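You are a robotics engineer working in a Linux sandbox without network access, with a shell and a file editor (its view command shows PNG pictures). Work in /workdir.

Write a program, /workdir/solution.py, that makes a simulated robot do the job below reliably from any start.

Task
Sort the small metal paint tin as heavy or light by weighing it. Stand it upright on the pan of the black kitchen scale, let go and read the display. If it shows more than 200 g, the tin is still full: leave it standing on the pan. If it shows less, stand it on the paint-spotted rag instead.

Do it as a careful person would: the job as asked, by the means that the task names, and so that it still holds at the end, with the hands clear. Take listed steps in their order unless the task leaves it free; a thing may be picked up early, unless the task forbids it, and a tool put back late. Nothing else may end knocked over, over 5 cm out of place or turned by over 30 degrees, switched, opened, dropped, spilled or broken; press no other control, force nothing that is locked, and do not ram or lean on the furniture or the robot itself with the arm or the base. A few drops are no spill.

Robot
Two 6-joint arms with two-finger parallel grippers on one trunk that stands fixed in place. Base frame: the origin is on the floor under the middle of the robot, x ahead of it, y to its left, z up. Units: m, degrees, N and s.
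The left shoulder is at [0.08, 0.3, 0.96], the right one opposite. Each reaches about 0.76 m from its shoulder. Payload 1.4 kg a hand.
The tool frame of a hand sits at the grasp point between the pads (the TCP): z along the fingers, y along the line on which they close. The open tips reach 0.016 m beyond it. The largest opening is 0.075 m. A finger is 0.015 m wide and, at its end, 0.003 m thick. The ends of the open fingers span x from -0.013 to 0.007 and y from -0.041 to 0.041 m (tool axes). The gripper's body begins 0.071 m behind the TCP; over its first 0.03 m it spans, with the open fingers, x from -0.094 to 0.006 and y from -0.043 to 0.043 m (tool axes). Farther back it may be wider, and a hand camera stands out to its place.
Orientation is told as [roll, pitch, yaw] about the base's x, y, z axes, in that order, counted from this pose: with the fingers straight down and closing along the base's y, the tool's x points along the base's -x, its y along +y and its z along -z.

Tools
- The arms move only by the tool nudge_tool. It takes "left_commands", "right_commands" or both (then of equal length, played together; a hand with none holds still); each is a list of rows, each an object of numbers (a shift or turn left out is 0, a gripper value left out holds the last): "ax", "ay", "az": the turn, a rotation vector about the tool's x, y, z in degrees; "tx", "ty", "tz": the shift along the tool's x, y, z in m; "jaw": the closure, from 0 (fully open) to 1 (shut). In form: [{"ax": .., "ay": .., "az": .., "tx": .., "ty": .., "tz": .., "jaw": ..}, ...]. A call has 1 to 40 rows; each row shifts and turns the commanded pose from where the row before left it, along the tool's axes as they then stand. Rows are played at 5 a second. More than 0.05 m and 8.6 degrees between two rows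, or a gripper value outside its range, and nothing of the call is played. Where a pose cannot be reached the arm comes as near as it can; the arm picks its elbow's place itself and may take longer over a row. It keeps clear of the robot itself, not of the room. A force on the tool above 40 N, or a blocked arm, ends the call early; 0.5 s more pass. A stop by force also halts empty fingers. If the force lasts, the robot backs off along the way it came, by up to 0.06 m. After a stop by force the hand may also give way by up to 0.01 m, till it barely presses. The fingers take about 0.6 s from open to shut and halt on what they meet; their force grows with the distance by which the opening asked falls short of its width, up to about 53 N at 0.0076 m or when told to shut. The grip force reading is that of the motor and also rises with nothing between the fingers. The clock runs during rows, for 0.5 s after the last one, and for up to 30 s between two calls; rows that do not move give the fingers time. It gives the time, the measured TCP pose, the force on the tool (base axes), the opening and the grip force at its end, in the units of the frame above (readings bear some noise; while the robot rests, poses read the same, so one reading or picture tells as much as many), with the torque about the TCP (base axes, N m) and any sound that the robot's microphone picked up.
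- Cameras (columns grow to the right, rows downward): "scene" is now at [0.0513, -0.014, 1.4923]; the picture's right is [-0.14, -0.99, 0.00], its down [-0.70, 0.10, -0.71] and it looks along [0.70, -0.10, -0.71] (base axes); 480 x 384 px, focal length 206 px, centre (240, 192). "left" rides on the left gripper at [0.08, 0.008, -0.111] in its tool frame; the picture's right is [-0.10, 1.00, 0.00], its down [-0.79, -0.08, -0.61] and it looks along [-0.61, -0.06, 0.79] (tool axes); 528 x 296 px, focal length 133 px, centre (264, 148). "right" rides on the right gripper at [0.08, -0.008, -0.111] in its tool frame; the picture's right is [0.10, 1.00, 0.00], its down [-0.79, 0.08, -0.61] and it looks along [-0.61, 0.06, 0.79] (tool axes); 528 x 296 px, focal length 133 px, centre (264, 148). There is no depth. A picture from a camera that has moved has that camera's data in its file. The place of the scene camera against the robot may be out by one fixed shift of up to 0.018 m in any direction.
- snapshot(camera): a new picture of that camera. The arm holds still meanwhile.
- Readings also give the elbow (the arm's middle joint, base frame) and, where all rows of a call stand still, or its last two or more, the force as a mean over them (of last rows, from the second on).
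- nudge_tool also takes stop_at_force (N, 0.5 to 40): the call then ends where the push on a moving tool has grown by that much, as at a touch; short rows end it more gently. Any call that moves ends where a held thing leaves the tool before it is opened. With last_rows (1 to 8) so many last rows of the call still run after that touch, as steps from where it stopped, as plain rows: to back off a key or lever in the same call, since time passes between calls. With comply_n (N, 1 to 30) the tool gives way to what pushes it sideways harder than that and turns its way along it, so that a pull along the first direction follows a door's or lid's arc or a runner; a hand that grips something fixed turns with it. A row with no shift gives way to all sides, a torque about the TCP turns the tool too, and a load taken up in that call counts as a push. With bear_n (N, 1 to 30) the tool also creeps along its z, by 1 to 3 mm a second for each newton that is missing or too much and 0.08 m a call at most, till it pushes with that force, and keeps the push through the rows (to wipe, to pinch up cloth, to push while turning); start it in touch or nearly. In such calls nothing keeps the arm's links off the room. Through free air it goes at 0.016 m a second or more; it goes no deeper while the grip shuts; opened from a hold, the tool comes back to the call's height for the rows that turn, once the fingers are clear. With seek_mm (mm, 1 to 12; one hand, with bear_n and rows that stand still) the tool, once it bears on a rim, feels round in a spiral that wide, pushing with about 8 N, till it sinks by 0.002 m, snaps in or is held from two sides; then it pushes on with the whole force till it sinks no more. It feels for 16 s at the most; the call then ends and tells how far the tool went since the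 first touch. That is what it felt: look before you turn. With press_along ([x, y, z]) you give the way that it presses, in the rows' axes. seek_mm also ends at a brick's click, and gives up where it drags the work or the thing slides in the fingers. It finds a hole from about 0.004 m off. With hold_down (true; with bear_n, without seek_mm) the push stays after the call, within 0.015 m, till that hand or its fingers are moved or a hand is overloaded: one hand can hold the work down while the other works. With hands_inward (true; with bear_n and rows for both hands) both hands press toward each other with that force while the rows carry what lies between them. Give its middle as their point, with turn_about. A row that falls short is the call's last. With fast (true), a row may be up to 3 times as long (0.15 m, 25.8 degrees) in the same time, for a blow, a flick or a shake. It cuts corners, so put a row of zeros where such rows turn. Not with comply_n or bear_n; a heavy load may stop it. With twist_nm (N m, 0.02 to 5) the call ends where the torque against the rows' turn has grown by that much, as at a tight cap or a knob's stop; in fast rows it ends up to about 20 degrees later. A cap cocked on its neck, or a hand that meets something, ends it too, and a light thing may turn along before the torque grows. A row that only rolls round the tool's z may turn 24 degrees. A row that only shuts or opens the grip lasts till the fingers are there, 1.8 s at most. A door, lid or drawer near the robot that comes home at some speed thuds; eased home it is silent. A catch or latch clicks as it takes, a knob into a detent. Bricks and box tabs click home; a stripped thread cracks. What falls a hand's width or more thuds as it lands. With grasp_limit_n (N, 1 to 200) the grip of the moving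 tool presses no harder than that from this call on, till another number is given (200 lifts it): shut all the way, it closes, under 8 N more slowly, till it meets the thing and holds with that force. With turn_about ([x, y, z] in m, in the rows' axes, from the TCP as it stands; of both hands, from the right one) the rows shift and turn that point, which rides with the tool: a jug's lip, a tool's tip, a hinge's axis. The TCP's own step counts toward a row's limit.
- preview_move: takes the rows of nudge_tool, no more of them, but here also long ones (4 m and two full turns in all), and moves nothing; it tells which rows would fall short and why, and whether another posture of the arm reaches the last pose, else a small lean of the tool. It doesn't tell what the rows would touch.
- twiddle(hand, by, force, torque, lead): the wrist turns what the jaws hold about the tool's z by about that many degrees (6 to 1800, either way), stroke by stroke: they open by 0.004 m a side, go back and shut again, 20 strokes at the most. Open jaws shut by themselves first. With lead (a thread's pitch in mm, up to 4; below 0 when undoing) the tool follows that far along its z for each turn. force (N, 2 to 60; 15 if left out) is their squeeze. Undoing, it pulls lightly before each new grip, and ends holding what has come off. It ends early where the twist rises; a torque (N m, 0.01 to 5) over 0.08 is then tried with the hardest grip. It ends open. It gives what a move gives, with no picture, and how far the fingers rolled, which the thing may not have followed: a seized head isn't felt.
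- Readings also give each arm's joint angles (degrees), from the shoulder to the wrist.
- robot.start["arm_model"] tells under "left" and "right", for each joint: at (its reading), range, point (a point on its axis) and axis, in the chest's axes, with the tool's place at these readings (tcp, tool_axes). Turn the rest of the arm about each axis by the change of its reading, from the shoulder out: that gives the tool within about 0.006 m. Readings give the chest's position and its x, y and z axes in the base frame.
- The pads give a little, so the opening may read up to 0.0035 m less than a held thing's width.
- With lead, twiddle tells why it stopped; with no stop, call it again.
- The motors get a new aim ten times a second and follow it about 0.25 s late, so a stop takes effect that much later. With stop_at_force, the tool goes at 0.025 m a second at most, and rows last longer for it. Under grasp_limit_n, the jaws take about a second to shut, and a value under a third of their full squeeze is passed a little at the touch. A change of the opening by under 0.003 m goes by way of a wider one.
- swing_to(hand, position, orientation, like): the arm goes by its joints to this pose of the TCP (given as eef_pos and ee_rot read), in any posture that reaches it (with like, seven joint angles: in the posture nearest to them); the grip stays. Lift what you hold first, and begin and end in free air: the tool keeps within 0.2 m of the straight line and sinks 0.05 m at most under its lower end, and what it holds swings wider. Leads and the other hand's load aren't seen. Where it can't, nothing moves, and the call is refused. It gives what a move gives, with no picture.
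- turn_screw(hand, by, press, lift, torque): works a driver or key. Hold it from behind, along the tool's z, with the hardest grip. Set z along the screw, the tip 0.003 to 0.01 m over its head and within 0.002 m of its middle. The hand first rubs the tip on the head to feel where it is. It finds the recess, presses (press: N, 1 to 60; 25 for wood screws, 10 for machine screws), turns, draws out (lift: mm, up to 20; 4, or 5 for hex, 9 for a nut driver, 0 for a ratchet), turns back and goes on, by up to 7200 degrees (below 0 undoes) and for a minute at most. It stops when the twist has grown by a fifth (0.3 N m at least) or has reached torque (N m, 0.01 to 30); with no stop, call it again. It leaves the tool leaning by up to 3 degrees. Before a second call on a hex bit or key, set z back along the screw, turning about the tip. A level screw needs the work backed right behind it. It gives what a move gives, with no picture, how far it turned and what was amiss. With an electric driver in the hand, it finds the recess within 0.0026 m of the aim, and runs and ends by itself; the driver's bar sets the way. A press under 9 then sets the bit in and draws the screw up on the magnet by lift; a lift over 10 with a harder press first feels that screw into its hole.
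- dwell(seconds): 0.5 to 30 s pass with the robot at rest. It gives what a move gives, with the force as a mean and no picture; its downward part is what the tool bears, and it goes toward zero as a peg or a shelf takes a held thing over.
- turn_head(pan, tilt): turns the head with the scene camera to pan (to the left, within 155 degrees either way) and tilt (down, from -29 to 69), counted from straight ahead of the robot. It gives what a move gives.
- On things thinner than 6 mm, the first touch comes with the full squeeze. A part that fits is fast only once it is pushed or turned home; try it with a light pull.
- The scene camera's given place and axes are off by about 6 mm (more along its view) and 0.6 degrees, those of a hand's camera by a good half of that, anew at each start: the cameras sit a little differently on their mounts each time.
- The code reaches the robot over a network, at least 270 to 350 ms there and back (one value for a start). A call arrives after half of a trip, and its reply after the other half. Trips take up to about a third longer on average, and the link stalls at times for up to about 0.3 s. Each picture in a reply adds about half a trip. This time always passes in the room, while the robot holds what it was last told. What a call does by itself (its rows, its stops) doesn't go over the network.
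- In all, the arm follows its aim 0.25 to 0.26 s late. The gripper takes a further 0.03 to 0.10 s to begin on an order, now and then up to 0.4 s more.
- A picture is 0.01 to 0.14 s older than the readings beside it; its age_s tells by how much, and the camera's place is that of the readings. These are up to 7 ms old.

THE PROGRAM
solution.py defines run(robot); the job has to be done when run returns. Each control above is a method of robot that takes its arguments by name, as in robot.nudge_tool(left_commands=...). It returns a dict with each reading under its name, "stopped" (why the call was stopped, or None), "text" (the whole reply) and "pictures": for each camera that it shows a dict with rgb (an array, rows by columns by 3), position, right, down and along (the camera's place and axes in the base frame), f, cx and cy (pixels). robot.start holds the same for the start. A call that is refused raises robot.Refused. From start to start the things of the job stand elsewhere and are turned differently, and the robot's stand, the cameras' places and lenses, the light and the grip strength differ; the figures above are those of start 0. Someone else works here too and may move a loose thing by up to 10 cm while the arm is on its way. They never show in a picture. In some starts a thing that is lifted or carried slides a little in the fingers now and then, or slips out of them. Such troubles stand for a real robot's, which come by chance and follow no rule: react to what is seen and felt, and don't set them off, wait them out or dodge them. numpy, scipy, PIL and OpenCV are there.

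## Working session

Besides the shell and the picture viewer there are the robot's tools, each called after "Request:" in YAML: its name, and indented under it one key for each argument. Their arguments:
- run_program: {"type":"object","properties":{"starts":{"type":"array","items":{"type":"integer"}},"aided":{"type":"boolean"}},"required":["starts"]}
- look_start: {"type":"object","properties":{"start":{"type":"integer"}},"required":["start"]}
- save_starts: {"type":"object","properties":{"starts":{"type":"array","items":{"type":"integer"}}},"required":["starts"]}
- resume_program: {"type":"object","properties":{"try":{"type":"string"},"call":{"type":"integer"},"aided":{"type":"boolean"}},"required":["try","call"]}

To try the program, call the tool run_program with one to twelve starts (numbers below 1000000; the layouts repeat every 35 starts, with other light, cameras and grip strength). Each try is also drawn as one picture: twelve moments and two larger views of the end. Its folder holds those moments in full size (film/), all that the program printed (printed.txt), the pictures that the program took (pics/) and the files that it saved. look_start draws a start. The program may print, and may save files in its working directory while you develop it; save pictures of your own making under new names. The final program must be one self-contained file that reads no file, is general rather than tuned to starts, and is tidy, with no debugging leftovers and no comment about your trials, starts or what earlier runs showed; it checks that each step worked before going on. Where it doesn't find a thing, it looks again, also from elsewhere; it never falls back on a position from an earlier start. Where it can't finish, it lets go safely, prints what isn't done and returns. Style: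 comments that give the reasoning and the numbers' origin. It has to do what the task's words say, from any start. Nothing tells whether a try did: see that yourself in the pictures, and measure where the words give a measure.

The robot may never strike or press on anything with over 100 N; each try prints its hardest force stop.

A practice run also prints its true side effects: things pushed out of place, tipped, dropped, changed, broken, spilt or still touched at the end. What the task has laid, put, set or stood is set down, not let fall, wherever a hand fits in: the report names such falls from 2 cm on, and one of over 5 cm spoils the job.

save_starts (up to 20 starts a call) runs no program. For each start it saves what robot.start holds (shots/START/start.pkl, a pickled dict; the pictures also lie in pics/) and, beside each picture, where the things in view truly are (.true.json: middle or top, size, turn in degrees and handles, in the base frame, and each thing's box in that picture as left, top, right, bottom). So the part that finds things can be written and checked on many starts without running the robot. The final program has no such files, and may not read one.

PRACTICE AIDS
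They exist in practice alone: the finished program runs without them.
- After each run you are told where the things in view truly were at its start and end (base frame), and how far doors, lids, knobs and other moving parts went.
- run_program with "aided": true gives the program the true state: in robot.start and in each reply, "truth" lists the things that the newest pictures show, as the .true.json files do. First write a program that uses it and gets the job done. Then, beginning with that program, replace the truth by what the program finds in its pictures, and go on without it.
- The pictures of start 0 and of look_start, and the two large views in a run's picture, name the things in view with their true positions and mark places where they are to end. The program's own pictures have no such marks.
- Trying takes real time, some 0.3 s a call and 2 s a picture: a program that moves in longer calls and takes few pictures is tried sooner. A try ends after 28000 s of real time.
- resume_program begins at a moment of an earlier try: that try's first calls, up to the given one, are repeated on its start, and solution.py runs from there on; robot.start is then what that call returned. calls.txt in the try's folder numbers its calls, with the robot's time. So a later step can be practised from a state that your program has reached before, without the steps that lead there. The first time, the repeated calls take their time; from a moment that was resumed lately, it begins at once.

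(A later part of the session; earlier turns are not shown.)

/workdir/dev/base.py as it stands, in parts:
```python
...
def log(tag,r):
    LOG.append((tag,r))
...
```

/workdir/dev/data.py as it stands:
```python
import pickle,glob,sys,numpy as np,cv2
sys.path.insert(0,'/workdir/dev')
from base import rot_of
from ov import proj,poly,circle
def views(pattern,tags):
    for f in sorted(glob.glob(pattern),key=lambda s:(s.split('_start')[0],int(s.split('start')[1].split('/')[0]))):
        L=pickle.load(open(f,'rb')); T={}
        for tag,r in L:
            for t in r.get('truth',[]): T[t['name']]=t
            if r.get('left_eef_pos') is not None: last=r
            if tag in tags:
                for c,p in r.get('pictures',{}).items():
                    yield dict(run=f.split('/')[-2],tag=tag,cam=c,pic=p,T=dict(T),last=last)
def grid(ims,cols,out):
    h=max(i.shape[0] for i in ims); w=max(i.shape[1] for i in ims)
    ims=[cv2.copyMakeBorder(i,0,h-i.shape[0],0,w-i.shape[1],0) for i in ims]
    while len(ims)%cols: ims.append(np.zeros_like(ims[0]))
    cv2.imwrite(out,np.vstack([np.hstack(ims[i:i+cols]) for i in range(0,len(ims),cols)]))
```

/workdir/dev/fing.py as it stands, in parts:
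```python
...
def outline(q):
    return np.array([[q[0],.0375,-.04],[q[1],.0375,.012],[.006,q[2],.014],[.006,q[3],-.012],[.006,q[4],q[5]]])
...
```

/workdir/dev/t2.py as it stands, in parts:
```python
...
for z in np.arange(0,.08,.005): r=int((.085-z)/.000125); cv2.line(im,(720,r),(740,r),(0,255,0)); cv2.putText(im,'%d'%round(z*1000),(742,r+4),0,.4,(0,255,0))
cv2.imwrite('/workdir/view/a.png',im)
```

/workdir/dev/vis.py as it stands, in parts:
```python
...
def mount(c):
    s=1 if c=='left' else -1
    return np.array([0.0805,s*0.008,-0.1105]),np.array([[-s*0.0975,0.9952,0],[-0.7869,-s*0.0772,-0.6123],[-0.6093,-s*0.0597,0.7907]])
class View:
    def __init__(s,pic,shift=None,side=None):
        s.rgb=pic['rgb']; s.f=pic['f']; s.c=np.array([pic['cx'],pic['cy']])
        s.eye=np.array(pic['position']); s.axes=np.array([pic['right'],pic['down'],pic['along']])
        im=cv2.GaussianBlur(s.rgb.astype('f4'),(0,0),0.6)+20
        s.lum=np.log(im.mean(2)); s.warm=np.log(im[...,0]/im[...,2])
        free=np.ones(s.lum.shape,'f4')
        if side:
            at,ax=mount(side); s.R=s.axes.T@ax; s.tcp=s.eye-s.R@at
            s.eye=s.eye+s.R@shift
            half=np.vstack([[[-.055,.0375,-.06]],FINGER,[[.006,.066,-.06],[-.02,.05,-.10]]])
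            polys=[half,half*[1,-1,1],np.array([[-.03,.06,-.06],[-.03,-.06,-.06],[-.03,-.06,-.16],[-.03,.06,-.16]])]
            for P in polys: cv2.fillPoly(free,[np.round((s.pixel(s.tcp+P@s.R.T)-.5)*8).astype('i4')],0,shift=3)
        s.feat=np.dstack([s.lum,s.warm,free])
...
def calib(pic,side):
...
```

```bash
cd /workdir; cat > /tmp/v5.py <<'E'
import pickle,numpy as np
np.set_printoptions(precision=2,suppress=True,linewidth=200)
D=pickle.load(open('/tmp/fr.pkl','rb'))
for st,side,rec in D:
    rec=[r for r in rec if np.abs(r[0]-r[1]).max()<4]
    dc=np.array([r[2] for r in rec]); lag=np.array([r[0]-r[1] for r in rec]); e=np.array([r[4] for r in rec])
    o=[]
    for j in range(6):
        th=[1,2,2,2,.25,.12][j]
        P=lag[dc[:,j]>th,j];N=lag[dc[:,j]<-th,j]
        o.append('%.2f/%.2f (%.2f)'%(P.mean() if len(P) else 0,N.mean() if len(N) else 0,np.r_[P-P.mean(),N-N.mean()].std()))
    print(st,side,len(rec),' | '.join(o),'ez',(e[:,2].min()*1e3).round(),(e[:,2].max()*1e3).round())
E
python /tmp/v5.py 2>/dev/null; grep -v err runs/007_start0/notes.txt | tail -32 | cut -c1-190
```

```text
5 left 28 0.09/-0.00 (0.12) | 0.69/-0.70 (0.27) | 0.32/-0.68 (0.37) | 0.32/-0.26 (0.27) | 0.01/-0.22 (0.15) | 0.09/-0.17 (0.18) ez -9.0 5.0
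5 right 27 0.22/-0.18 (0.14) | 0.65/-0.73 (0.30) | 0.39/-0.68 (0.40) | 0.64/-0.58 (0.33) | 0.45/-0.09 (0.21) | 0.04/-0.19 (0.21) ez -11.0 4.0
7 left 28 0.12/-0.21 (0.09) | 0.86/-0.67 (0.28) | 0.30/-0.95 (0.45) | 0.41/-0.46 (0.32) | 0.00/-0.19 (0.21) | 0.10/-0.23 (0.16) ez -10.0 5.0
7 right 27 0.11/0.04 (0.09) | 0.56/-0.76 (0.17) | 0.73/-0.30 (0.28) | 0.01/-0.75 (0.36) | 0.31/-0.36 (0.12) | -0.01/-0.20 (0.14) ez -9.0 8.0
16 left 28 0.14/-0.31 (0.06) | 0.43/-0.69 (0.25) | 0.27/-0.41 (0.31) | 0.57/-0.27 (0.27) | -0.09/-0.41 (0.00) | 0.00/-0.24 (0.12) ez -11.0 5.0
16 right 27 0.08/-0.18 (0.10) | 0.77/-0.54 (0.32) | 0.23/-0.68 (0.43) | 0.49/-0.37 (0.37) | 0.00/-0.10 (0.11) | 0.10/-0.15 (0.08) ez -9.0 10.0
settle t 33.3 p [0.5392 0.1424 0.9582] [7.2, -54.6, 37.4] F [-0.3, -0.3, -3.3] w 0.0704 26.7 [41.6, 52.4, 0.0, 48.8, 24.0, 86.3, 2.5] None []
settle t 34.5 p [0.5398 0.1416 0.9549] [7.1, -54.3, 37.3] F [0.4, -0.7, -0.8] w 0.0704 26.7 [41.5, 52.7, 0.0, 48.8, 23.9, 86.3, 2.5] None []
## lift rel [ -3.7  -3.3 -46.4] ax [4.3 2.4] 1.62 true [0.534, 0.138, 0.941] 4 tcp [0.54   0.1415 0.9551] F [0.4, -0.7, -0.8]
carry t 38.7 p [ 0.576  -0.0862  0.937 ] [9.6, -53.4, 14.1] F [2.1, 1.8, -3.2] w 0.0704 26.3 [21.0, 29.5, 0.0, 91.8, 4.8, 85.9, 4.1] None []
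## carry rel [-10.7  -0.4 -43.7] ax [2.6 1. ] 1.95 true [0.567, -0.087, 0.925] 2 tcp [ 0.5758 -0.0864  0.9368] F [2.1, 1.8, -3.2]
settle t 40.6 p [ 0.5744 -0.0944  0.9468] [9.5, -52.3, 13.8] F [-0.3, 0.0, -6.2] w 0.0704 25.8 [20.1, 28.5, 0.0, 90.3, 8.4, 85.5, 3.9] None []
settle t 41.9 p [ 0.5802 -0.0924  0.9637] [9.7, -53.3, 13.6] F [-0.1, 0.7, -4.5] w 0.0704 26.2 [20.1, 28.4, 0.0, 87.2, 10.6, 85.5, 3.9] None []
settle t 43.1 p [ 0.5809 -0.0921  0.9638] [9.7, -53.5, 13.6] F [2.5, 0.6, -2.1] w 0.0704 26.3 [20.1, 28.4, 0.0, 87.2, 10.3, 85.5, 3.9] None []
settle t 44.3 p [ 0.5806 -0.0916  0.9602] [9.8, -53.8, 13.6] F [-3.9, -1.6, -2.2] w 0.0704 25.6 [20.2, 28.5, 0.0, 88.2, 9.1, 85.5, 3.9] None []
settle t 45.6 p [ 0.581  -0.0921  0.9593] [9.8, -54.0, 13.5] F [-0.2, 0.5, -0.8] w 0.0704 26.2 [20.1, 28.5, 0.0, 88.6, 8.5, 85.5, 3.9] None []
## over rel [-10.   -0.1 -43.7] ax [2.3 0.7] 1.81 true [0.573, -0.093, 0.948] 2 tcp [ 0.5811 -0.0923  0.9592] F [-0.2, 0.5, -0.8]
down t 48.4 p [ 0.5821 -0.0923  0.9544] [9.9, -54.2, 13.5] F [-0.4, -0.3, -0.5] w 0.0704 26.4 [20.0, 28.8, 0.0, 89.3, 7.2, 85.4, 3.9] None []
## down rel [-10.1  -0.1 -43.9] ax [2.5 0.6] 1.78 true [0.574, -0.093, 0.943] 2 tcp [ 0.582  -0.0926  0.9545] F [-0.4, -0.3, -0.5]
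down t 50.8 p [ 0.5827 -0.0921  0.9498] [9.9, -54.2, 13.5] F [0.8, 0.5, -1.3] w 0.0704 26.2 [20.1, 29.2, 0.0, 89.8, 6.2, 85.4, 3.9] None []
## down rel [-10.2  -0.3 -44. ] ax [2.3 0.8] 1.8 true [0.574, -0.093, 0.938] 2 tcp [ 0.5827 -0.0921  0.9496] F [0.8, 0.5, -1.3]
down t 53.1 p [ 0.5831 -0.0918  0.9429] [9.9, -54.2, 13.5] F [0.5, -0.4, -0.8] w 0.0704 27.0 [20.1, 29.7, 0.0, 90.7, 4.9, 85.4, 3.9] None []
## down rel [-10.3  -0.1 -44. ] ax [2.4 0.7] 1.87 true [0.575, -0.093, 0.931] 2 tcp [ 0.583  -0.0924  0.9428] F [0.5, -0.4, -0.8]
down t 55.5 p [ 0.5835 -0.0917  0.9368] [9.9, -54.2, 13.5] F [-0.4, 0.7, -0.6] w 0.0704 26.1 [20.0, 30.3, 0.0, 91.2, 3.9, 85.4, 3.9] None []
## down rel [-10.1  -0.3 -43.8] ax [1.9 0.9] 1.93 true [0.575, -0.093, 0.926] 2 tcp [ 0.5837 -0.0917  0.937 ] F [-0.4, 0.7, -0.6]
down t 57.8 p [ 0.5861 -0.0906  0.9362] [10.0, -55.0, 13.4] F [-0.4, 0.4, -0.8] w 0.0704 26.6 [20.1, 30.5, 0.0, 91.6, 2.4, 85.4, 3.8] None []
## down rel [-10.2  -0.7 -44.4] ax [2.1 1.1] 1.92 true [0.578, -0.092, 0.925] 2 tcp [ 0.5861 -0.091   0.9359] F [-0.4, 0.4, -0.8]
down t 60.2 p [ 0.5887 -0.0903  0.9361] [10.1, -56.0, 13.3] F [-0.5, -0.7, 0.8] w 0.0704 26.2 [20.0, 30.7, 0.0, 92.1, 0.8, 85.4, 3.8] None []
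## down rel [ -9.7  -0.8 -44.6] ax [1.3 1.2] 1.92 true [0.581, -0.091, 0.925] 2 tcp [ 0.5886 -0.0903  0.9359] F [-0.5, -0.7, 0.8]
down t 62.5 p [ 0.5911 -0.0896  0.9359] [10.2, -56.9, 13.3] F [-1.2, -0.3, 2.7] w 0.0704 25.9 [20.0, 30.9, 0.0, 92.5, -0.8, 85.4, 3.7] None []
## down rel [ -9.5  -0.9 -44.3] ax [1.1 2.4] 1.93 true [0.583, -0.09, 0.925] 2 tcp [ 0.5913 -0.0894  0.9357] F [-1.2, -0.3, 2.7]
open t 64.4 p [ 0.594  -0.0882  0.9389] [10.5, -58.1, 13.1] F [-0.3, -0.8, 1.8] w 0.0753 0.1 [20.1, 30.9, 0.0, 92.7, -2.1, 85.5, 3.7] None []
## open rel [-12.8  -0.3 -48.5] ax [2.1 1.6] 1.98 true [0.584, -0.089, 0.923] 0 tcp [ 0.5941 -0.0883  0.9387] F [-0.3, -0.8, 1.8]
out t 67.6 p [ 0.5404 -0.1092  0.9455] [10.4, -57.6, 13.1] F [3.3, 2.3, -0.3] w 0.0753 0.0 [19.9, 18.8, 0.0, 108.4, -5.3, 85.4, 3.6] None []
## out rel [ 46.7  -1.6 -54.9] ax [-0.3  3.1] 2.42 true [0.584, -0.089, 0.923] 0 tcp [ 0.5405 -0.1093  0.9456] F [3.3, 2.3, -0.3]
read t 70.1 p [ 0.5295 -0.1147  1.0127] [1.0, -41.1, 21.4] F [-5.0, -1.7, -2.4] w 0.0753 0.0 [21.2, 24.3, 0.0, 74.5, 40.1, 88.9, -0.2] None []
## read rel [  57.1    7.  -121.8] ax [-1.7 -1.7] 3.07 true [0.584, -0.089, 0.923] 0 tcp [ 0.5295 -0.1147  1.0126] F [-5.0, -1.7, -2.4]
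ready t 73.6 p [ 0.3542 -0.2989  1.0328] [-0.9, -45.5, 0.4] F [0.9, 0.9, 2.4] w 0.0753 0.0 [0.9, -26.0, 0.0, 121.7, 38.9, 91.2, 0.3] None []
```

```bash
cd /workdir; cat > dev/p1.py <<'E'
"""Weigh the paint tin on the kitchen scale; leave it there if heavy, else stand it on the rag.

The head camera gives rough places. The hand's readings are off by up to 2 cm and some
degrees, so all fine work is guided by the hand camera: it sees the tin, the scale and the
fingers in one frame, in which that error cancels. Lengths are in metres, in the base frame.
"""
from collections import namedtuple

import cv2
import numpy as np
from scipy.optimize import least_squares
from scipy.spatial.transform import Rotation

LIMIT_G = 200                   # from the task: more than this is a full tin
UP = np.array([0.0, 0.0, 1.0])

# The room and its things, as measured. Only sizes are kept here: places are always looked for.
COUNTER_Z = 0.87
WORK_MIDDLE = np.array([0.68, 0.0])     # the part of the counter that the arms can reach ...
WORK_SPAN = np.array([0.26, 0.50])      # ... and how far it runs to either side
TIN_RADIUS, TIN_HEIGHT = 0.035, 0.075
LABEL_FOOT, LABEL_TOP = 0.005, 0.065    # a blue stripe starts the label, a dark rim ends it
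LID_DOT = 0.011                         # radius of the dab of blue on the lid
SCALE_HALF = np.array([0.11, 0.085])    # scale axes: x runs from the display to the back
SCALE_HEIGHT = 0.018
PAN_X, PAN_HALF = 0.018, 0.07
DISPLAY_X, DISPLAY_HALF = -0.087, np.array([0.0125, 0.031])

# Outline of an open finger as the hand camera sees it (tool frame): two points on the inner
# edge, then three on the outer one.
FINGER = np.array([[-0.0423, 0.0375, -0.04], [-0.0085, 0.0375, 0.012], [0.006, 0.0404, 0.014],
                   [0.006, 0.045, -0.012], [0.006, 0.052, -0.0285]])

Tin = namedtuple("Tin", "foot axis")
Scale = namedtuple("Scale", "top axes")     # middle of the top face; axes as columns


class Trouble(Exception):
    """A step did not work out; the text tells what was seen or felt."""


# ------------------------------------------------------------------ geometry and fitting

def unit(v):
    return v / np.linalg.norm(v, axis=-1, keepdims=True)


def turn(vector):
    """Rotation matrix of a rotation vector (radians)."""
    return cv2.Rodrigues(np.asarray(vector, float))[0]


def turn_of(matrix):
    return Rotation.from_matrix(matrix).as_rotvec()


def angle_between(a, b):
    return np.degrees(np.arccos(np.clip(a @ b, -1, 1)))


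def climb(score, start, spread, rounds):
    """Cross-entropy search for the highest score near start; score takes one guess per row."""
    rng = np.random.default_rng(0)
    best = np.array(start, float)
    for _ in range(rounds):
        guesses = best + spread * rng.standard_normal((300, len(best)))
        guesses[0] = best
        top = guesses[np.argsort(-score(guesses))[:25]]
        best, spread = top[:4].mean(0), 0.7 * top.std(0) + 0.3 * spread
    return best, float(score(best[None])[0])


def search(score, middle, span, spread, widths, batches):
    """Best fit of a model within middle +- span, and its score.

    score(guesses, width) compares the picture `width` pixels inside and outside the model's
    edges. Wide comparisons find the neighbourhood and narrow ones the exact place. Several
    distinct candidates are followed up, since the best rough guess may be a look-alike.
    """
    rng = np.random.default_rng(0)
    guesses = middle + span * rng.uniform(-1, 1, (batches, 3000, len(middle)))
    scores = np.concatenate([score(batch, widths[0]) for batch in guesses])
    guesses = guesses.reshape(-1, len(middle))
    fits = []
    for _ in range(4):
        best = guesses[np.argmax(scores)]
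        scores[(np.abs(guesses - best) <= 2 * spread).all(1)] = -np.inf
        for stage, width in enumerate(widths):
            best, value = climb(lambda g: score(g, width), best, spread * 0.7 ** stage, 7)
        fits.append((value, best))
    value, best = max(fits, key=lambda fit: fit[0])
    return best, value


class View:
    """A picture with its camera. Contrasts are taken between logarithms, so that neither the
    brightness nor the colour cast of the camera matters."""

    def __init__(self, picture, shift=0.0):
        self.rgb = picture["rgb"].astype("f4")
        self.eye = np.array(picture["position"]) + shift
        self.axes = np.array([picture["right"], picture["down"], picture["along"]])
        self.focal, self.centre = picture["f"], np.array([picture["cx"], picture["cy"]])
        soft = cv2.GaussianBlur(self.rgb, (0, 0), 0.6) + 20     # 20 levels drown the grain in black
        light, warmth = np.log(soft.mean(2)), np.log(soft[..., 0] / soft[..., 2])
        self.planes = np.dstack([light, warmth, np.ones_like(light)])   # third: 1 where it counts

    def pixel(self, points):
        ray = (points - self.eye) @ self.axes.T
        return self.centre + self.focal * ray[..., :2] / np.maximum(ray[..., 2:], 1e-3)

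    def sample(self, pixels, image=None):
        """Values at a 2-D array of pixels; zero outside the picture."""
        image = self.planes if image is None else image
        return cv2.remap(image, (pixels - 0.5).astype("f4"), None, cv2.INTER_LINEAR)

    def ignore(self, outline):
        self.planes[cv2.fillPoly(np.zeros(self.planes.shape[:2], "u1"),
                                 [self.pixel(outline).astype("i4")], 1) > 0, 2] = 0

    def contrast(self, points, along, outward, width):
        """Gain in light and in warmth on stepping outward over an edge, and whether it is seen."""
        pixels = self.pixel(points)
        normal = unit(self.pixel(points + 1e-3 * along) - pixels + 1e-9)[..., ::-1] * [1, -1]
        side = (normal * (self.pixel(points + 1e-3 * outward) - pixels)).sum(-1, keepdims=True)
        step = width * np.sign(side) * normal
        inner, outer = self.sample(pixels - step), self.sample(pixels + step)
        gain = outer - inner
        return gain[..., 0], gain[..., 1], np.minimum(inner[..., 2], outer[..., 2])


def camera_shift(pictures, mount, mount_axes):
    """How far a hand camera sits from its given place (tool frame), from the open fingers'
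    outline. The shift is some millimetres, more than the fingers' clearance round the tin."""
    views = [View(dict(p, position=mount, right=mount_axes[0], down=mount_axes[1],
                       along=mount_axes[2])) for p in pictures]
    light = [cv2.GaussianBlur(view.rgb.mean(2), (0, 0), 0.7) for view in views]
    steps = np.linspace(0.05, 0.95, 12)[:, None]

    def score(shifts):
        total = 0
        for view, image in zip(views, light):
            for side in (1, -1):
                corners = view.pixel(FINGER * [1, side, 1] - shifts[:, None])
                for a, b in ((0, 1), (2, 3), (3, 4)):
                    edge = (corners[:, b] - corners[:, a])[:, None]
                    pixels = corners[:, a, None] + steps * edge
                    out = 1.3 * side * unit(edge[..., ::-1] * [1, -1])
                    gain = view.sample(pixels + out, image) - view.sample(pixels - out, image)
                    total = total + np.tanh(gain / 80).mean(1)
        return total

    return climb(score, np.zeros(3), np.full(3, 0.004), 10)[0]


# ------------------------------------------------------------------ the tin

def tin_score(view, foot, axis, width):
    """Agreement of the picture with tins at these poses: up to 1 for each side, the blue stripe
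    and the label's top, and 0.7 for the dot on the lid."""
    foot, axis = foot[:, None], axis[:, None]
    height = ((view.eye - foot) * axis).sum(2)
    front = view.eye - foot - height[..., None] * axis
    distance = np.linalg.norm(front, axis=2)
    front = unit(front)
    across = np.cross(axis, front)

    def spoke(angle):
        return np.cos(angle)[..., None] * front + np.sin(angle)[..., None] * across

    total = 0
    limb = np.arccos(np.minimum(TIN_RADIUS / distance, 0.9))
    for side in (1, -1):
        out = spoke(side * limb)
        points = foot + TIN_RADIUS * out + np.linspace(0.008, 0.062, 12)[:, None] * axis
        light, warmth, seen = view.contrast(points, axis, out, width)
        total += (np.tanh(np.hypot(light, 2 * np.maximum(warmth, 0)) / 0.45) * seen).mean(1)
    arc = np.linspace(-0.85, 0.85, 14) * limb
    rim, along = foot + TIN_RADIUS * spoke(arc), spoke(arc + np.pi / 2)
    _, warmth, seen = view.contrast(rim + LABEL_FOOT * axis, along, -axis, width)
    total += (np.tanh(warmth / 0.5) * seen).mean(1)
    light, _, seen = view.contrast(rim + LABEL_TOP * axis, along, axis, width)
    total += (np.tanh(-light / 0.4) * seen).mean(1)
    lid, ring = foot + TIN_HEIGHT * axis, LID_DOT * spoke(np.arange(8) * np.pi / 4)
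    dot, metal = view.sample(view.pixel(lid + 0.4 * ring)), view.sample(view.pixel(lid + 1.7 * ring))
    from_above = np.clip(4 * (height - TIN_HEIGHT) / distance, 0, 1)
    return total + 0.7 * (np.tanh((metal - dot)[..., 1] / 0.5) * dot[..., 2] * from_above).mean(1)


def fit_tin(view, guess, span, lean=0.06):
    """The tin within span of the guess in a hand camera's picture, and its score. Its apparent
    size gives the range. lean (radians) is the doubt about its axis."""
    def axis(poses):
        return unit(guess.axis + poses[:, 3:] @ np.eye(2, 3))

    def score(poses, width):
        doubt = 0.03 * ((poses[:, 3:] / lean) ** 2).sum(1)
        return tin_score(view, poses[:, :3], axis(poses), width) - doubt

    spread = np.array([0.004, 0.004, 0.004, lean / 2, lean / 2])
    pose, value = search(score, np.r_[guess.foot, 0, 0], np.r_[span, lean, lean], spread,
                         (2.2, 1.2), 4 if max(span) > 0.05 else 1)
    return Tin(pose[:3], axis(pose[None])[0]), value


def spot_tin(view, scale):
    """The tin anywhere on the counter or the scale in the head camera's picture, and its score.
    It is too small there to give a range, so it is taken to stand on what lies under it."""
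    def foot(xy):
        return np.c_[xy, COUNTER_Z + SCALE_HEIGHT * (gap_to_scale(xy, scale) == 0)]

    def score(xy, width):
        return tin_score(view, foot(xy), np.tile(UP, (len(xy), 1)), width)

    xy, value = search(score, WORK_MIDDLE, WORK_SPAN, np.full(2, 0.005), (1.3, 1.0), 8)
    return Tin(foot(xy[None])[0], UP), value


# ------------------------------------------------------------------ the scale

def gap_to_scale(xy, scale):
    """Level distance of points from the scale's outline; 0 over it."""
    local = (xy - scale.top[:2]) @ scale.axes[:2, :2]
    return np.linalg.norm(np.maximum(np.abs(local) - SCALE_HALF, 0), axis=-1)


def pan_of(scale):
    return scale.top + PAN_X * scale.axes[:, 0]


def edge_score(view, middle, axes, half, depth, width):
    """How much lighter the picture is outside these rectangles than inside, from -1 to 1. They
    are the tops of slabs of that depth, whose outline is the foot of a side facing the camera."""
    total = 0
    steps = np.linspace(-0.85, 0.85, 10)[:, None]       # short of the rounded corners
    for k, side in ((0, 1), (0, -1), (1, 1), (1, -1)):
        out, along = side * axes[:, None, :, k], axes[:, None, :, 1 - k]
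        edge = middle[:, None] + half[k] * out
        facing = ((view.eye - edge) * out).sum(2, keepdims=True) > 0
        points = edge + steps * half[1 - k] * along - depth * facing * UP
        light, _, seen = view.contrast(points, along, out, width)
        total += (np.tanh(light / 0.5) * seen).mean(1) / 4
    return total


def scale_score(view, top, axes, width):
    """Up to 1 for the black body's outline and 0.5 for the pale display in it."""
    display = top + DISPLAY_X * axes[:, :, 0]
    return (edge_score(view, top, axes, SCALE_HALF, SCALE_HEIGHT, width)
            - 0.5 * edge_score(view, display, axes, DISPLAY_HALF, 0, width))


def spot_scale(view):
    """The scale anywhere on the counter in the head camera's picture, and its score."""
    def scales(poses):
        top = np.c_[poses[:, :2], np.full(len(poses), COUNTER_Z + SCALE_HEIGHT)]
        return top, Rotation.from_rotvec(poses[:, 2:] * UP).as_matrix()

    pose, value = search(lambda poses, width: scale_score(view, *scales(poses), width),
                         np.r_[WORK_MIDDLE, 0], np.r_[WORK_SPAN, 1.2], np.array([0.012, 0.012, 0.1]),
                         (5, 2, 1), 4)
    return Scale(*(part[0] for part in scales(pose[None]))), value


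def fit_scale(view, guess, span):
    """The scale within span of the guess in a hand camera's picture, and its score. It may seem
    to lean by the error of the hand's readings, some 0.05 rad."""
    def scales(poses):
        return poses[:, :3], Rotation.from_rotvec(poses[:, 3:]).as_matrix() @ guess.axes

    def score(poses, width):
        doubt = 0.01 * ((poses[:, 3:5] / 0.05) ** 2).sum(1) + 0.01 * ((poses[:, 2] - guess.top[2]) / 0.015) ** 2
        return scale_score(view, *scales(poses), width) - doubt

    pose, value = search(score, np.r_[guess.top, 0, 0, 0], np.r_[span, 0.04, 0.04, 0.15],
                         np.array([0.008, 0.008, 0.005, 0.025, 0.025, 0.04]), (10, 4, 1.5), 3)
    return Scale(*(part[0] for part in scales(pose[None]))), value
E
cat > dev/t3.py <<'E'
import sys,json,time; sys.path.insert(0,'/workdir/dev')
from data import *
import p1 as S
np.set_printoptions(precision=3,suppress=True,linewidth=200)
def items():
    for v in views('runs/00[67]*/log.pkl',['scene','scene3']): yield v['run'],v['pic'],v['T']
    for s in list(range(25))+list(range(35,55)):
        T={t['name']:t for c in ('scene','left','right') for t in json.load(open(f'shots/{s}/pics/000_{c}.true.json'))['things']}
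        yield s,pickle.load(open(f'shots/{s}/start.pkl','rb'))['pictures']['scene'],T
for n,p,T in items():
    t0=time.time(); V=S.View(p); sc,v=S.spot_scale(V); t1=time.time(); tin,w=S.spot_tin(V,sc)
    es=(sc.top[:2]-T['kitchen scale']['centre'][:2])*1e3; et=(tin.foot[:2]-T['small enamel tin']['centre'][:2])*1e3
    print(n,'scale %.2f'%v,es.round(),'%.0f'%np.degrees(S.turn_of(sc.axes)[2]),'tin %.2f'%w,'rel',(et-es).round(),'%.1f %.1f'%(t1-t0,time.time()-t1))
E
python dev/t3.py; python -c "
import pickle;print([k for k in pickle.load(open('shots/0/start.pkl','rb'))])"
```

```text
007_start0 scale 1.00 [-7. -6.] -0 tin 3.22 rel [-1. -2.] 1.0 0.7
007_start0 scale 0.94 [-6. -5.] 1 tin 3.10 rel [-3.  0.] 0.9 0.7
007_start4 scale 1.03 [11.  9.] -0 tin 3.02 rel [-0.  1.] 1.2 0.9
007_start4 scale 1.04 [12.  9.] -1 tin 3.17 rel [-1.  0.] 1.2 0.9
0 scale 1.02 [-6. -6.] 0 tin 3.07 rel [-1. -2.] 1.2 0.9
1 scale 1.06 [ -7. -20.] -0 tin 3.12 rel [-1.  1.] 1.2 0.9
2 scale 1.05 [15. 11.] -0 tin 2.72 rel [-0. -1.] 1.0 0.6
3 scale 1.09 [4. 9.] -0 tin 2.89 rel [-3.  2.] 0.7 0.6
4 scale 1.03 [11.  9.] -0 tin 3.05 rel [1. 1.] 0.7 0.6
5 scale 1.22 [24.  8.] -0 tin 3.50 rel [3. 5.] 0.8 0.6
6 scale 1.03 [10.  7.] -1 tin 3.39 rel [-0.  5.] 0.8 0.6
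7 scale 1.15 [-9. -7.] -0 tin 2.97 rel [-2.  0.] 0.7 0.6
8 scale 1.00 [ -0. -16.] -0 tin 2.98 rel [-5.  1.] 0.7 0.6
9 scale 1.11 [  2. -15.] -1 tin 3.37 rel [0. 2.] 0.9 0.7
10 scale 1.02 [-1.  3.] -0 tin 2.90 rel [-1. -2.] 0.8 0.6
11 scale 1.15 [-6.  3.] -0 tin 2.80 rel [1. 1.] 0.9 0.6
12 scale 0.96 [ -5. -16.] -0 tin 3.55 rel [ 1. -3.] 0.7 0.6
13 scale 1.12 [-15. -13.] -1 tin 3.33 rel [0. 2.] 0.7 0.6
14 scale 1.00 [ 5. 26.] 0 tin 3.06 rel [-0. -0.] 0.7 0.6
15 scale 1.10 [  1. -15.] -0 tin 3.02 rel [ 2. -0.] 0.7 0.6
16 scale 1.07 [ 7. -7.] 0 tin 3.30 rel [-3.  0.] 0.7 0.5
17 scale 1.09 [ 6. -2.] -0 tin 3.28 rel [-4. -4.] 0.8 0.5
18 scale 0.96 [ 1. 26.] 0 tin 3.09 rel [-4. -2.] 0.7 0.5
19 scale 1.09 [ 9. 15.] -0 tin 3.03 rel [-4. -1.] 0.7 0.6
20 scale 1.09 [-22.   1.] -0 tin 3.41 rel [ 4. -1.] 0.7 0.6
21 scale 1.11 [ 1. -8.] -0 tin 3.20 rel [1. 1.] 0.7 0.6
22 scale 1.21 [3. 8.] -0 tin 3.66 rel [1. 4.] 0.8 0.6
23 scale 1.09 [-9. 20.] 1 tin 3.26 rel [ 0. -1.] 1.0 0.6
24 scale 1.05 [-1. -4.] 0 tin 2.78 rel [-3. -3.] 0.9 0.8
35 scale 1.09 [-16.  -8.] -1 tin 3.28 rel [2. 2.] 1.1 0.9
36 scale 1.06 [-4. 12.] 0 tin 3.00 rel [-1.  2.] 1.3 0.9
37 scale 0.98 [  5. -13.] -0 tin 2.83 rel [-2. -2.] 1.2 0.8
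38 scale 1.04 [13. 10.] 0 tin 3.15 rel [ 2. -1.] 1.1 0.8
39 scale 1.07 [2. 1.] 0 tin 3.42 rel [-2. -5.] 1.1 0.8
40 scale 1.09 [ 8. -6.] 0 tin 2.70 rel [-3.  2.] 1.1 0.9
41 scale 1.05 [-16.  12.] -1 tin 3.40 rel [-2.  3.] 1.1 0.8
42 scale 1.17 [ -8. -14.] -1 tin 3.06 rel [0. 1.] 1.0 0.8
43 scale 1.16 [1. 3.] -0 tin 3.42 rel [0. 0.] 1.1 0.8
44 scale 1.07 [-10.  -9.] -0 tin 3.48 rel [-0. -2.] 1.0 0.7
45 scale 1.09 [-3.  9.] -1 tin 3.22 rel [-1. -4.] 1.0 0.8
46 scale 1.07 [ 3. 12.] 0 tin 3.03 rel [-0. -1.] 1.2 0.9
47 scale 1.13 [ 7. 15.] 0 tin 3.54 rel [-2. -0.] 1.3 1.0
48 scale 1.05 [ 2. -8.] -0 tin 3.38 rel [ 1. -1.] 1.0 0.7
49 scale 1.04 [ 7. -2.] -1 tin 3.18 rel [ 0. -0.] 1.1 1.1
50 scale 1.17 [ 16. -10.] 1 tin 3.26 rel [-6.  1.] 1.2 0.9
51 scale 1.00 [ 17. -15.] -0 tin 3.05 rel [-3. -0.] 1.2 1.4
52 scale 0.94 [-12.  11.] 0 tin 2.89 rel [-8. -5.] 1.1 0.8
53 scale 1.09 [-15.  -3.] -1 tin 3.38 rel [1. 1.] 1.0 0.8
54 scale 1.21 [17.  6.] -0 tin 3.38 rel [-5.  3.] 1.0 0.7
['stopped', 'text', 'clock', 'left_eef_pos', 'left_ee_rot', 'left_wrist_force', 'left_wrist_torque', 'left_grip_width', 'left_gripper_force', 'left_joint angles', 'left_elbow', 'right_eef_pos', 'right_ee_rot', 'right_wrist_force', 'right_wrist_torque', 'right_grip_width', 'right_gripper_force', 'right_joint angles', 'right_elbow', 'chest position', 'chest axes', 'head pan, tilt', 'pictures', 'arm_model']
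```

```bash
cd /workdir; cat > dev/t4.py <<'E'
import sys,json,time; sys.path.insert(0,'/workdir/dev')
from data import *
import p1 as S
np.set_printoptions(precision=2,suppress=True,linewidth=200)
a=[];b=[]
for s in list(range(25)):
    T={t['name']:t for t in json.load(open(f'shots/{s}/pics/000_scene.true.json'))['things']}
    p=pickle.load(open(f'shots/{s}/start.pkl','rb'))['pictures']['scene']
    m=np.zeros(p['rgb'].shape[:2],'u1')
    for k in ('kitchen scale','small enamel tin'):
        l,t,r,bb=T[k]['box']; m[t-2:bb+3,l-2:r+3]=1
    V=S.View(dict(p,rgb=cv2.inpaint(p['rgb'],m,3,cv2.INPAINT_TELEA))); sc,v=S.spot_scale(V); tin,w=S.spot_tin(V,sc); a.append(v); b.append(w)
print(np.array(a)); print(np.array(b))
E
python dev/t4.py
cat > dev/t5.py <<'E'
import sys,json,time; sys.path.insert(0,'/workdir/dev')
from data import *
import p1 as S, vis
np.set_printoptions(precision=0,suppress=True,linewidth=200)
rng=np.random.default_rng(1); last=None
for v in views('runs/00[67]*/log.pkl',['above','near','over','out','read','scale','mouth']):
    if v['cam']=='scene': continue
    c=v['cam']; at,ax=vis.mount(c)
    if last!=v['run']:
        st=pickle.load(open(f"shots/{v['run'].split('start')[1]}/start.pkl",'rb'))['pictures'][c]
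        sh=S.camera_shift([st],at,ax); last=v['run']; print(last,c,(sh*1e4),vis.calib(st,c)[0]*1e4,S.camera_shift([v['pic']],at,ax)*1e4)
    R=np.array([v['pic'][k] for k in ('right','down','along')]).T@ax
    V=S.View(v['pic'],R@sh); t=np.array(v['T']['small enamel tin']['centre'])-[0,0,.035]; s=np.array(v['T']['kitchen scale']['centre'])+[0,0,.009]
    o=[]
    for k in range(2):
        off=rng.uniform(-.08,.08,3)*[1,1,0]*k+[0,0,.01]
        t0=time.time(); tin,w=S.fit_tin(V,S.Tin(t+off,S.UP),np.array([.12,.12,.025])); t1=time.time()
        sc,u=S.fit_scale(V,S.Scale(s+off,np.eye(3)),np.array([.12,.12,.02]))
        o.append('tin %.2f %s sc %.2f %s %s'%(w,(tin.foot-t)*1e3,u,(sc.top-s)*1e3,np.degrees(S.turn_of(sc.axes))))
    print('  ',v['tag'],' | '.join(o))
E
python dev/t5.py
```

```text
[0.43 0.45 0.39 0.41 0.41 0.34 0.35 0.4  0.38 0.41 0.41 0.43 0.44 0.46 0.36 0.46 0.4  0.48 0.31 0.45 0.45 0.43 0.36 0.42 0.45]
[2.09 2.25 2.33 2.36 2.42 2.48 2.51 2.3  2.15 2.38 2.34 2.3  2.51 2.37 2.02 2.25 2.24 2.49 2.49 2.23 2.17 2.44 2.57 2.45 2.31]
006_start1 left [ 18.   9. -32.] [ 17.   9. -31.] [ 13.   8. -16.]
   above tin 3.53 [ 4. -3. 17.] sc 0.91 [ 17. -19.  11.] [-1. -4.  6.] | tin 3.53 [ 3. -3. 17.] sc 0.92 [ 11. -11.  15.] [-1. -3.  2.]
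   near tin 2.64 [-0. -5. 14.] sc 0.82 [ 21. -81.   7.] [-1. -4.  0.] | tin 2.64 [-0. -5. 14.] sc 0.82 [ 21. -79.   8.] [-1. -4.  0.]
   scale tin 1.71 [ 34. -13.  -1.] sc 1.02 [ 14. -29.  11.] [-2. -4.  1.] | tin 1.64 [ -2. -14.  12.] sc 1.02 [ 14. -29.  10.] [-2. -4.  1.]
   above tin 3.04 [-5.  5. 13.] sc 0.25 [ 25.  10. -10.] [ 1.  3. -2.] | tin 3.04 [-4.  5. 13.] sc 0.25 [ 26.  11. -12.] [ 1.  2. -2.]
   near tin 2.15 [-3.  6. 12.] sc 0.14 [84.  1. -8.] [ 1.  3. -7.] | tin 2.15 [-4.  6. 12.] sc 0.14 [86.  1. -8.] [ 1.  3. -7.]
   scale tin 2.57 [ 7. -8. 21.] sc 1.03 [5. 3. 7.] [ 1. -1. -3.] | tin 2.57 [ 7. -9. 21.] sc 1.03 [5. 3. 8.] [ 1. -1. -3.]
006_start2 left [-1. -6. 47.] [-1. -6. 48.] [-2. -7. 49.]
   above tin 3.73 [12. -4. 20.] sc 1.04 [ 18. -14.  17.] [-1. -4.  3.] | tin 3.73 [12. -4. 20.] sc 1.03 [ 18. -14.  17.] [-1. -4.  3.]
   near tin 2.78 [ 2. -7. 18.] sc 0.73 [ 22. -79.   8.] [-2. -4. -1.] | tin 2.78 [ 2. -7. 18.] sc 0.73 [ 21. -78.   8.] [-2. -4. -1.]
   scale tin 3.30 [ -9. -13.  21.] sc 1.06 [ 10. -21.  19.] [-1. -4.  1.] | tin 3.30 [ -8. -13.  20.] sc 1.06 [ 11. -21.  18.] [-1. -4.  1.]
006_start4 left [ 73.  31. -56.] [ 73.  30. -54.] [ 67.  30. -35.]
   above tin 3.73 [ 2. -4.  8.] sc 1.02 [ 13. -32.   7.] [ 0. -2. -5.] | tin 3.73 [ 2. -4.  8.] sc 1.02 [ 12. -32.   7.] [ 0. -1. -5.]
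   near tin 2.77 [ 4. -3.  8.] sc 0.66 [ 13. -99.  -9.] [  4.   3. -25.] | tin 2.77 [ 4. -3.  8.] sc 0.66 [ -7. -63.  -4.] [  5.   2. -24.]
   above tin 3.02 [-16.  14.  19.] sc 0.99 [ 2. 20. 26.] [ 2. -5.  2.] | tin 3.02 [-16.  14.  19.] sc 0.99 [ 2. 20. 26.] [ 2. -4.  2.]
   near tin 2.38 [-58. -45.  33.] sc 0.41 [116.   2. -29.] [ 1.  6. -1.] | tin 2.38 [-58. -45.  33.] sc 0.28 [74. 14.  1.] [ 0. -2.  2.]
   scale tin 1.64 [-9.  9. -7.] sc 1.09 [-4.  6. 17.] [-2. -5.  2.] | tin 1.64 [-9.  8. -6.] sc 1.09 [-3.  6. 17.] [-2. -5.  2.]
006_start6 left [-6. -8. 12.] [-6. -8. 13.] [-7. -8. 16.]
   above tin 3.85 [  2. -10.   7.] sc 0.85 [ 19. -47.   5.] [-3. -1. -5.] | tin 3.85 [  2. -10.   7.] sc 0.86 [ 26. -58.   1.] [-3. -3. -0.]
   near tin 2.94 [ 2. -3.  8.] sc 0.53 [  -3. -110.    6.] [-4. -2. 13.] | tin 2.94 [ 2. -3.  8.] sc 0.51 [  26. -127.   -9.] [  2.   4. -26.]
   above tin 3.25 [-9.  1.  7.] sc 1.14 [-0.  2. -1.] [ 2. -0. -1.] | tin 3.25 [-10.   1.   8.] sc 1.14 [ 0.  2. -1.] [ 2. -0. -1.]
   near tin 2.33 [-3. -1.  7.] sc 0.83 [-1. -4. -1.] [ 2. -0. -1.] | tin 1.82 [ 47.  11. -12.] sc 0.83 [-1. -4. -1.] [ 2.  0. -1.]
   scale tin 3.32 [-5. -3. 10.] sc 1.05 [1. 1. 4.] [ 1. -0. -1.] | tin 3.32 [-5. -3. 10.] sc 1.05 [1. 1. 3.] [ 1. -1. -1.]
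006_start9 left [ 18. -37. -15.] [ 18. -37. -16.] [ 16. -36.  -5.]
   above tin 3.71 [ 0. -8.  0.] sc 1.04 [  5. -22.   7.] [-3.  0.  1.] | tin 3.71 [ 1. -8. -0.] sc 1.04 [  3. -19.   8.] [-3.  0.  0.]
   near tin 2.77 [ 1. -1.  3.] sc 0.77 [ 42. -93.   5.] [-4.  0. -2.] | tin 2.77 [ 1. -1.  3.] sc 0.77 [ 42. -93.   5.] [-4.  0. -2.]
   above tin 3.48 [6. 2. 9.] sc 0.46 [42. -0.  8.] [-1.  2.  1.] | tin 3.48 [7. 2. 9.] sc 0.46 [40. -0.  9.] [-2.  2.  1.]
   near tin 2.61 [ 0.  3. 12.] sc 0.48 [115. 122.  19.] [-0. -0.  3.] | tin 2.61 [ 0.  3. 12.] sc 0.46 [ 86. 130.  20.] [-1.  0.  8.]
   scale tin 3.12 [ 5. -2.  2.] sc 1.09 [ 7. -6.  7.] [-2. -2. -0.] | tin 3.12 [ 6. -1.  2.] sc 1.09 [ 7. -6.  7.] [-2. -2. -0.]
006_start11 left [  4. -33. -27.] [  4. -34. -28.] [  5. -34. -28.]
   above tin 3.12 [ 1. -3. 13.] sc 0.93 [ 29. -29.  10.] [-2. -3. -0.] | tin 3.12 [ 0. -3. 14.] sc 0.93 [ 29. -30.  10.] [-2. -3. -0.]
   near tin 2.04 [55. -2. -7.] sc 0.58 [ 51. -72.   8.] [ -5.  -0. -12.] | tin 2.11 [ 3.  1. 10.] sc 0.58 [ 28. -40.  13.] [-3. -2. -1.]
   scale tin 1.07 [111. -76.  37.] sc 1.00 [ 10. -12.  11.] [-1. -2. -1.] | tin 1.07 [111. -76.  36.] sc 1.01 [ 10. -12.  11.] [-1. -2. -1.]
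006_start14 left [  3.  -1. -16.] [  4.  -1. -18.] [  3.  -2. -13.]
   above tin 3.62 [-0.  1. -0.] sc 0.90 [ 17. -19. -12.] [-1. -0.  0.] | tin 3.62 [-1.  1. -0.] sc 0.90 [ 17. -17. -11.] [-1. -0.  0.]
   near tin 2.69 [ 4. -2.  0.] sc 0.80 [ 18. -52.  -9.] [-1. -1. -0.] | tin 2.69 [ 4. -2.  0.] sc 0.79 [ 17. -51.  -9.] [-1. -1. -0.]
   scale tin 3.11 [-1.  0.  3.] sc 0.94 [ 8. -7. -3.] [ 1.  0. -1.] | tin 3.11 [-0.  0.  3.] sc 0.94 [ 8. -7. -3.] [ 1. -0. -1.]
   above tin 3.04 [-6.  8. 22.] sc 0.47 [20. 11. 14.] [ 1. -0.  3.] | tin 3.04 [-6.  8. 22.] sc 0.47 [19. 10. 15.] [1. 0. 3.]
   near tin 2.20 [74. 94. -1.] sc 0.44 [100. 114.   1.] [-3.  2. -3.] | tin 2.20 [75. 95. -1.] sc 0.44 [100. 113.   1.] [-3.  2. -3.]
   scale tin 2.64 [-3.  2. 24.] sc 1.01 [ 4.  5. 18.] [-0. -3.  1.] | tin 2.64 [-3.  2. 24.] sc 1.00 [ 5.  6. 18.] [ 0. -3.  0.]
006_start15 left [ 24. -58.  -7.] [ 24. -58.  -6.] [ 25. -57.  -9.]
   above tin 3.21 [13.  2. 23.] sc 0.93 [ 25. -19.  16.] [ 1. -5. -1.] | tin 3.21 [13.  2. 23.] sc 0.93 [ 20. -13.  19.] [ 1. -4. -2.]
   near tin 2.32 [ 1. -2. 19.] sc 0.77 [ 63. -81.   6.] [-1. -4. -2.] | tin 2.32 [ 1. -2. 19.] sc 0.77 [ 63. -81.   6.] [-1. -4. -2.]
   scale tin 1.69 [26.  1.  8.] sc 0.99 [ 13. -16.  20.] [-0. -5.  0.] | tin 1.80 [31. -7.  7.] sc 0.99 [ 13. -16.  20.] [-0. -5.  0.]
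007_start0 right [ 1. 10. 16.] [-0. 10. 19.] [ 1.  9. 19.]
   above tin 2.90 [-11.   3.   2.] sc 0.34 [ 17.   9. -18.] [1. 2. 1.] | tin 2.90 [-11.   4.   2.] sc 0.35 [ 15.   8. -16.] [1. 3. 1.]
   near tin 2.44 [-2.  1.  4.] sc 0.35 [50. 64. -0.] [ 3.  4. 15.] | tin 2.44 [-1.  2.  4.] sc 0.31 [133.  86.  -2.] [-0.  4. 15.]
   near tin 2.10 [-1.  1.  4.] sc 0.28 [-24. 115.  -2.] [-2.  4.  1.] | tin 2.10 [-2.  2.  5.] sc 0.27 [-23. 116.  -2.] [-2.  3.  2.]
   mouth tin 2.31 [-2. -0.  4.] sc 0.32 [73. 75. -1.] [ 2.  3. 14.] | tin 2.19 [ 87. 151. -25.] sc 0.28 [161. 105.  -7.] [-0.  2.  4.]
   over tin 2.61 [-3.  0.  3.] sc 0.39 [1. 2. 1.] [2. 1. 1.] | tin 2.61 [-3.  0.  3.] sc 0.38 [1. 2. 1.] [2. 1. 1.]
   out tin 1.92 [-20. -13.   9.] sc 0.84 [1. 2. 1.] [2. 1. 1.] | tin 2.45 [-2.  0.  3.] sc 0.84 [1. 2. 1.] [2. 1. 1.]
   read tin 3.20 [-5.  4.  3.] sc 0.71 [ 0.  7. -2.] [ 3.  0. -1.] | tin 3.20 [-5.  3.  3.] sc 0.71 [ 0.  7. -2.] [ 3.  0. -1.]
007_start4 right [-70.  -6.  27.] [-68.  -7.  23.] [-64.  -7.  10.]
   above tin 3.03 [-3. 21. 26.] sc 0.98 [17. 28. 31.] [ 1. -5.  3.] | tin 3.03 [-2. 21. 26.] sc 0.98 [17. 27. 31.] [ 1. -5.  3.]
   near tin 2.15 [-10.  16.  21.] sc 0.24 [105.  19.  -5.] [ 1. -3.  1.] | tin 2.15 [-10.  16.  21.] sc 0.24 [107.  19.  -6.] [ 1. -2.  1.]
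   near tin 2.11 [-10.  17.  22.] sc 0.28 [82. 22.  2.] [1. 0. 1.] | tin 2.11 [-8. 20. 23.] sc 0.28 [85. 22.  1.] [0. 0. 0.]
   mouth tin 2.07 [-6. 20. 20.] sc 0.17 [149.  17. -16.] [ 1. -2. -7.] | tin 2.06 [-6. 20. 20.] sc 0.15 [39. 22. 25.] [ 0. -4.  1.]
   mouth tin 2.23 [-12.  14.  22.] sc 0.18 [ 99.  13. -10.] [-2.  1. -7.] | tin 2.02 [-6. 18. 21.] sc 0.18 [ 97.  14. -10.] [-1.  1. -7.]
   mouth tin 2.04 [-5. 17. 21.] sc 0.19 [89. 17. -6.] [-1.  0. -6.] | tin 2.05 [-4. 17. 21.] sc 0.18 [81. 20. -5.] [-0.  0. -6.]
   mouth tin 1.71 [37. 43. -2.] sc 0.18 [100.  13.  -9.] [-2.  1. -6.] | tin 2.15 [-10.  13.  23.] sc 0.17 [133.   4. -12.] [-0. -2. -6.]
   over tin 0.70 [130.  44.  25.] sc 0.48 [43.  5. 18.] [-0.  2. 10.] | tin 0.79 [138. -77.  32.] sc 0.48 [43.  5. 18.] [-0.  2. 11.]
   out tin 0.88 [125.  62.  -6.] sc 0.86 [ 3. 10. 19.] [-1. -5.  2.] | tin 0.77 [21. 59. 13.] sc 0.86 [ 3. 10. 19.] [-1. -5.  2.]
   read tin 0.79 [ 61. -39.   0.] sc 1.09 [12.  7. 17.] [-1. -5.  2.] | tin 0.84 [ 67.  -5. -17.] sc 1.09 [12.  7. 17.] [-1. -5.  2.]
```

```bash
cd /workdir; python - <<'E'
s=open('dev/p1.py').read()
old=s[s.index("    lid, ring = foot + TIN_HEIGHT"):s.index("def fit_tin")]
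new='''    # Any grey thing on wood has such edges; only the tin is blue at the foot and white above.
    white = view.sample(view.pixel(rim + 0.045 * axis))
    paper = np.median(white[..., 1], axis=1, keepdims=True)
    stripe = view.sample(view.pixel(rim + 0.008 * axis))
    total += 1.5 * (np.tanh((paper - stripe[..., 1]) / 0.3) * stripe[..., 2]).mean(1)
    lid, ring = foot + TIN_HEIGHT * axis, LID_DOT * spoke(np.arange(8) * np.pi / 4)
    dot, metal = view.sample(view.pixel(lid + 0.4 * ring)), view.sample(view.pixel(lid + 1.7 * ring))
    blue = np.tanh((np.minimum(metal[..., 1], paper) - dot[..., 1]) / 0.5)
    from_above = np.clip(4 * (height - TIN_HEIGHT) / distance, 0, 1)
    return total + (blue * dot[..., 2] * from_above).mean(1)


'''
s=s.replace(old,new); open('dev/p1.py','w').write(s)
E
python dev/t4.py | tail -1; python dev/t3.py | awk '{printf "%s ", $0; print ""}' | sed 's/.*tin /tin /' | cut -c1-26 | paste - - - - 
```

```text
[2.76 2.83 2.46 2.28 2.58 2.93 2.83 2.75 2.67 2.95 2.81 2.97 2.87 2.87 2.08 2.98 2.7  2.35 2.75 2.68 2.76 2.65 2.93 2.77 2.64]
tin 3.61 rel [ 1. -1.] 1.0	tin 3.98 rel [-2.  0.] 1.0	tin 3.29 rel [2. 2.] 0.7 0	tin 3.37 rel [1. 1.] 0.9 0
tin 3.58 rel [ 1. -2.] 0.8	tin 3.17 rel [1. 1.] 0.8 0	tin 2.81 rel [ 2. -0.] 0.6	tin 3.02 rel [-1.  3.] 0.7
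tin 3.27 rel [2. 1.] 0.7 0	tin 4.47 rel [4. 5.] 0.7 0	tin 3.52 rel [2. 6.] 0.7 0	tin 3.31 rel [1. 1.] 0.7 0
tin 2.93 rel [-3.  2.] 0.8	tin 3.97 rel [2. 1.] 0.7 0	tin 3.04 rel [ 1. -1.] 0.6	tin 3.31 rel [2. 3.] 0.7 0
tin 3.66 rel [ 3. -1.] 0.6	tin 3.50 rel [2. 2.] 0.7 0	tin 3.24 rel [2. 1.] 0.7 0	tin 3.47 rel [3. 1.] 1.0 1
tin 3.88 rel [-1.  0.] 0.7	tin 3.41 rel [-2. -2.] 0.6	tin 3.38 rel [-2. -2.] 1.0	tin 3.41 rel [-1. -0.] 1.0
tin 4.07 rel [ 4. -0.] 1.0	tin 3.48 rel [3. 1.] 1.0 0	tin 4.76 rel [2. 4.] 1.0 0	tin 3.65 rel [ 1. -0.] 1.0
tin 3.00 rel [-0. -2.] 1.0	tin 3.79 rel [3. 3.] 1.0 0	tin 3.08 rel [1. 3.] 1.0 0	tin 2.90 rel [-0. -2.] 1.0
tin 3.22 rel [2. 0.] 1.0 0	tin 3.65 rel [-0. -4.] 1.0	tin 3.08 rel [-2.  3.] 1.0	tin 3.52 rel [-0.  4.] 1.0
tin 3.38 rel [3. 2.] 1.0 0	tin 3.73 rel [2. 1.] 1.0 0	tin 4.05 rel [ 2. -2.] 0.7	tin 3.37 rel [ 2. -2.] 0.7
tin 2.80 rel [336. -53.] 0	tin 3.49 rel [-0.  1.] 0.7	tin 3.49 rel [ 3. -1.] 0.7	tin 3.41 rel [2. 0.] 0.8 0
tin 3.70 rel [-5.  2.] 0.7	tin 3.58 rel [-0.  0.] 0.7	tin 2.87 rel [-6. -4.] 0.9	tin 3.92 rel [3. 1.] 0.9 0
tin 3.80 rel [-3.  4.] 1.0			
```

```bash
cd /workdir; cat > dev/t6.py <<'E'
import sys,json,time; sys.path.insert(0,'/workdir/dev')
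from data import *
import p1 as S
ims=[];neg=[]
def crop(p,V,tin,w):
    u=V.pixel(tin.foot+[0,0,.04]); c=cv2.getRectSubPix(p['rgb'],(40,40),tuple(u-.5))
    c=cv2.resize(c[:,:,::-1],None,fx=3.5,fy=3.5,interpolation=cv2.INTER_CUBIC); cv2.putText(c,'%.2f'%w,(2,12),0,.45,(0,255,0)); return c
for s in list(range(20)):
    T={t['name']:t for t in json.load(open(f'shots/{s}/pics/000_scene.true.json'))['things']}
    p=pickle.load(open(f'shots/{s}/start.pkl','rb'))['pictures']['scene']
    V=S.View(p); sc,v=S.spot_scale(V); tin,w=S.spot_tin(V,sc); ims.append(crop(p,V,tin,w))
    m=np.zeros(p['rgb'].shape[:2],'u1')
    l,t,r,bb=T['small enamel tin']['box']; m[t-2:bb+3,l-2:r+3]=1
    p=dict(p,rgb=cv2.inpaint(p['rgb'],m,3,cv2.INPAINT_TELEA)); V=S.View(p); tin,w=S.spot_tin(V,sc); neg.append(crop(p,V,tin,w))
grid(ims+neg,10,'view/a.png')
E
python dev/t6.py
```

```text
(no output)
```

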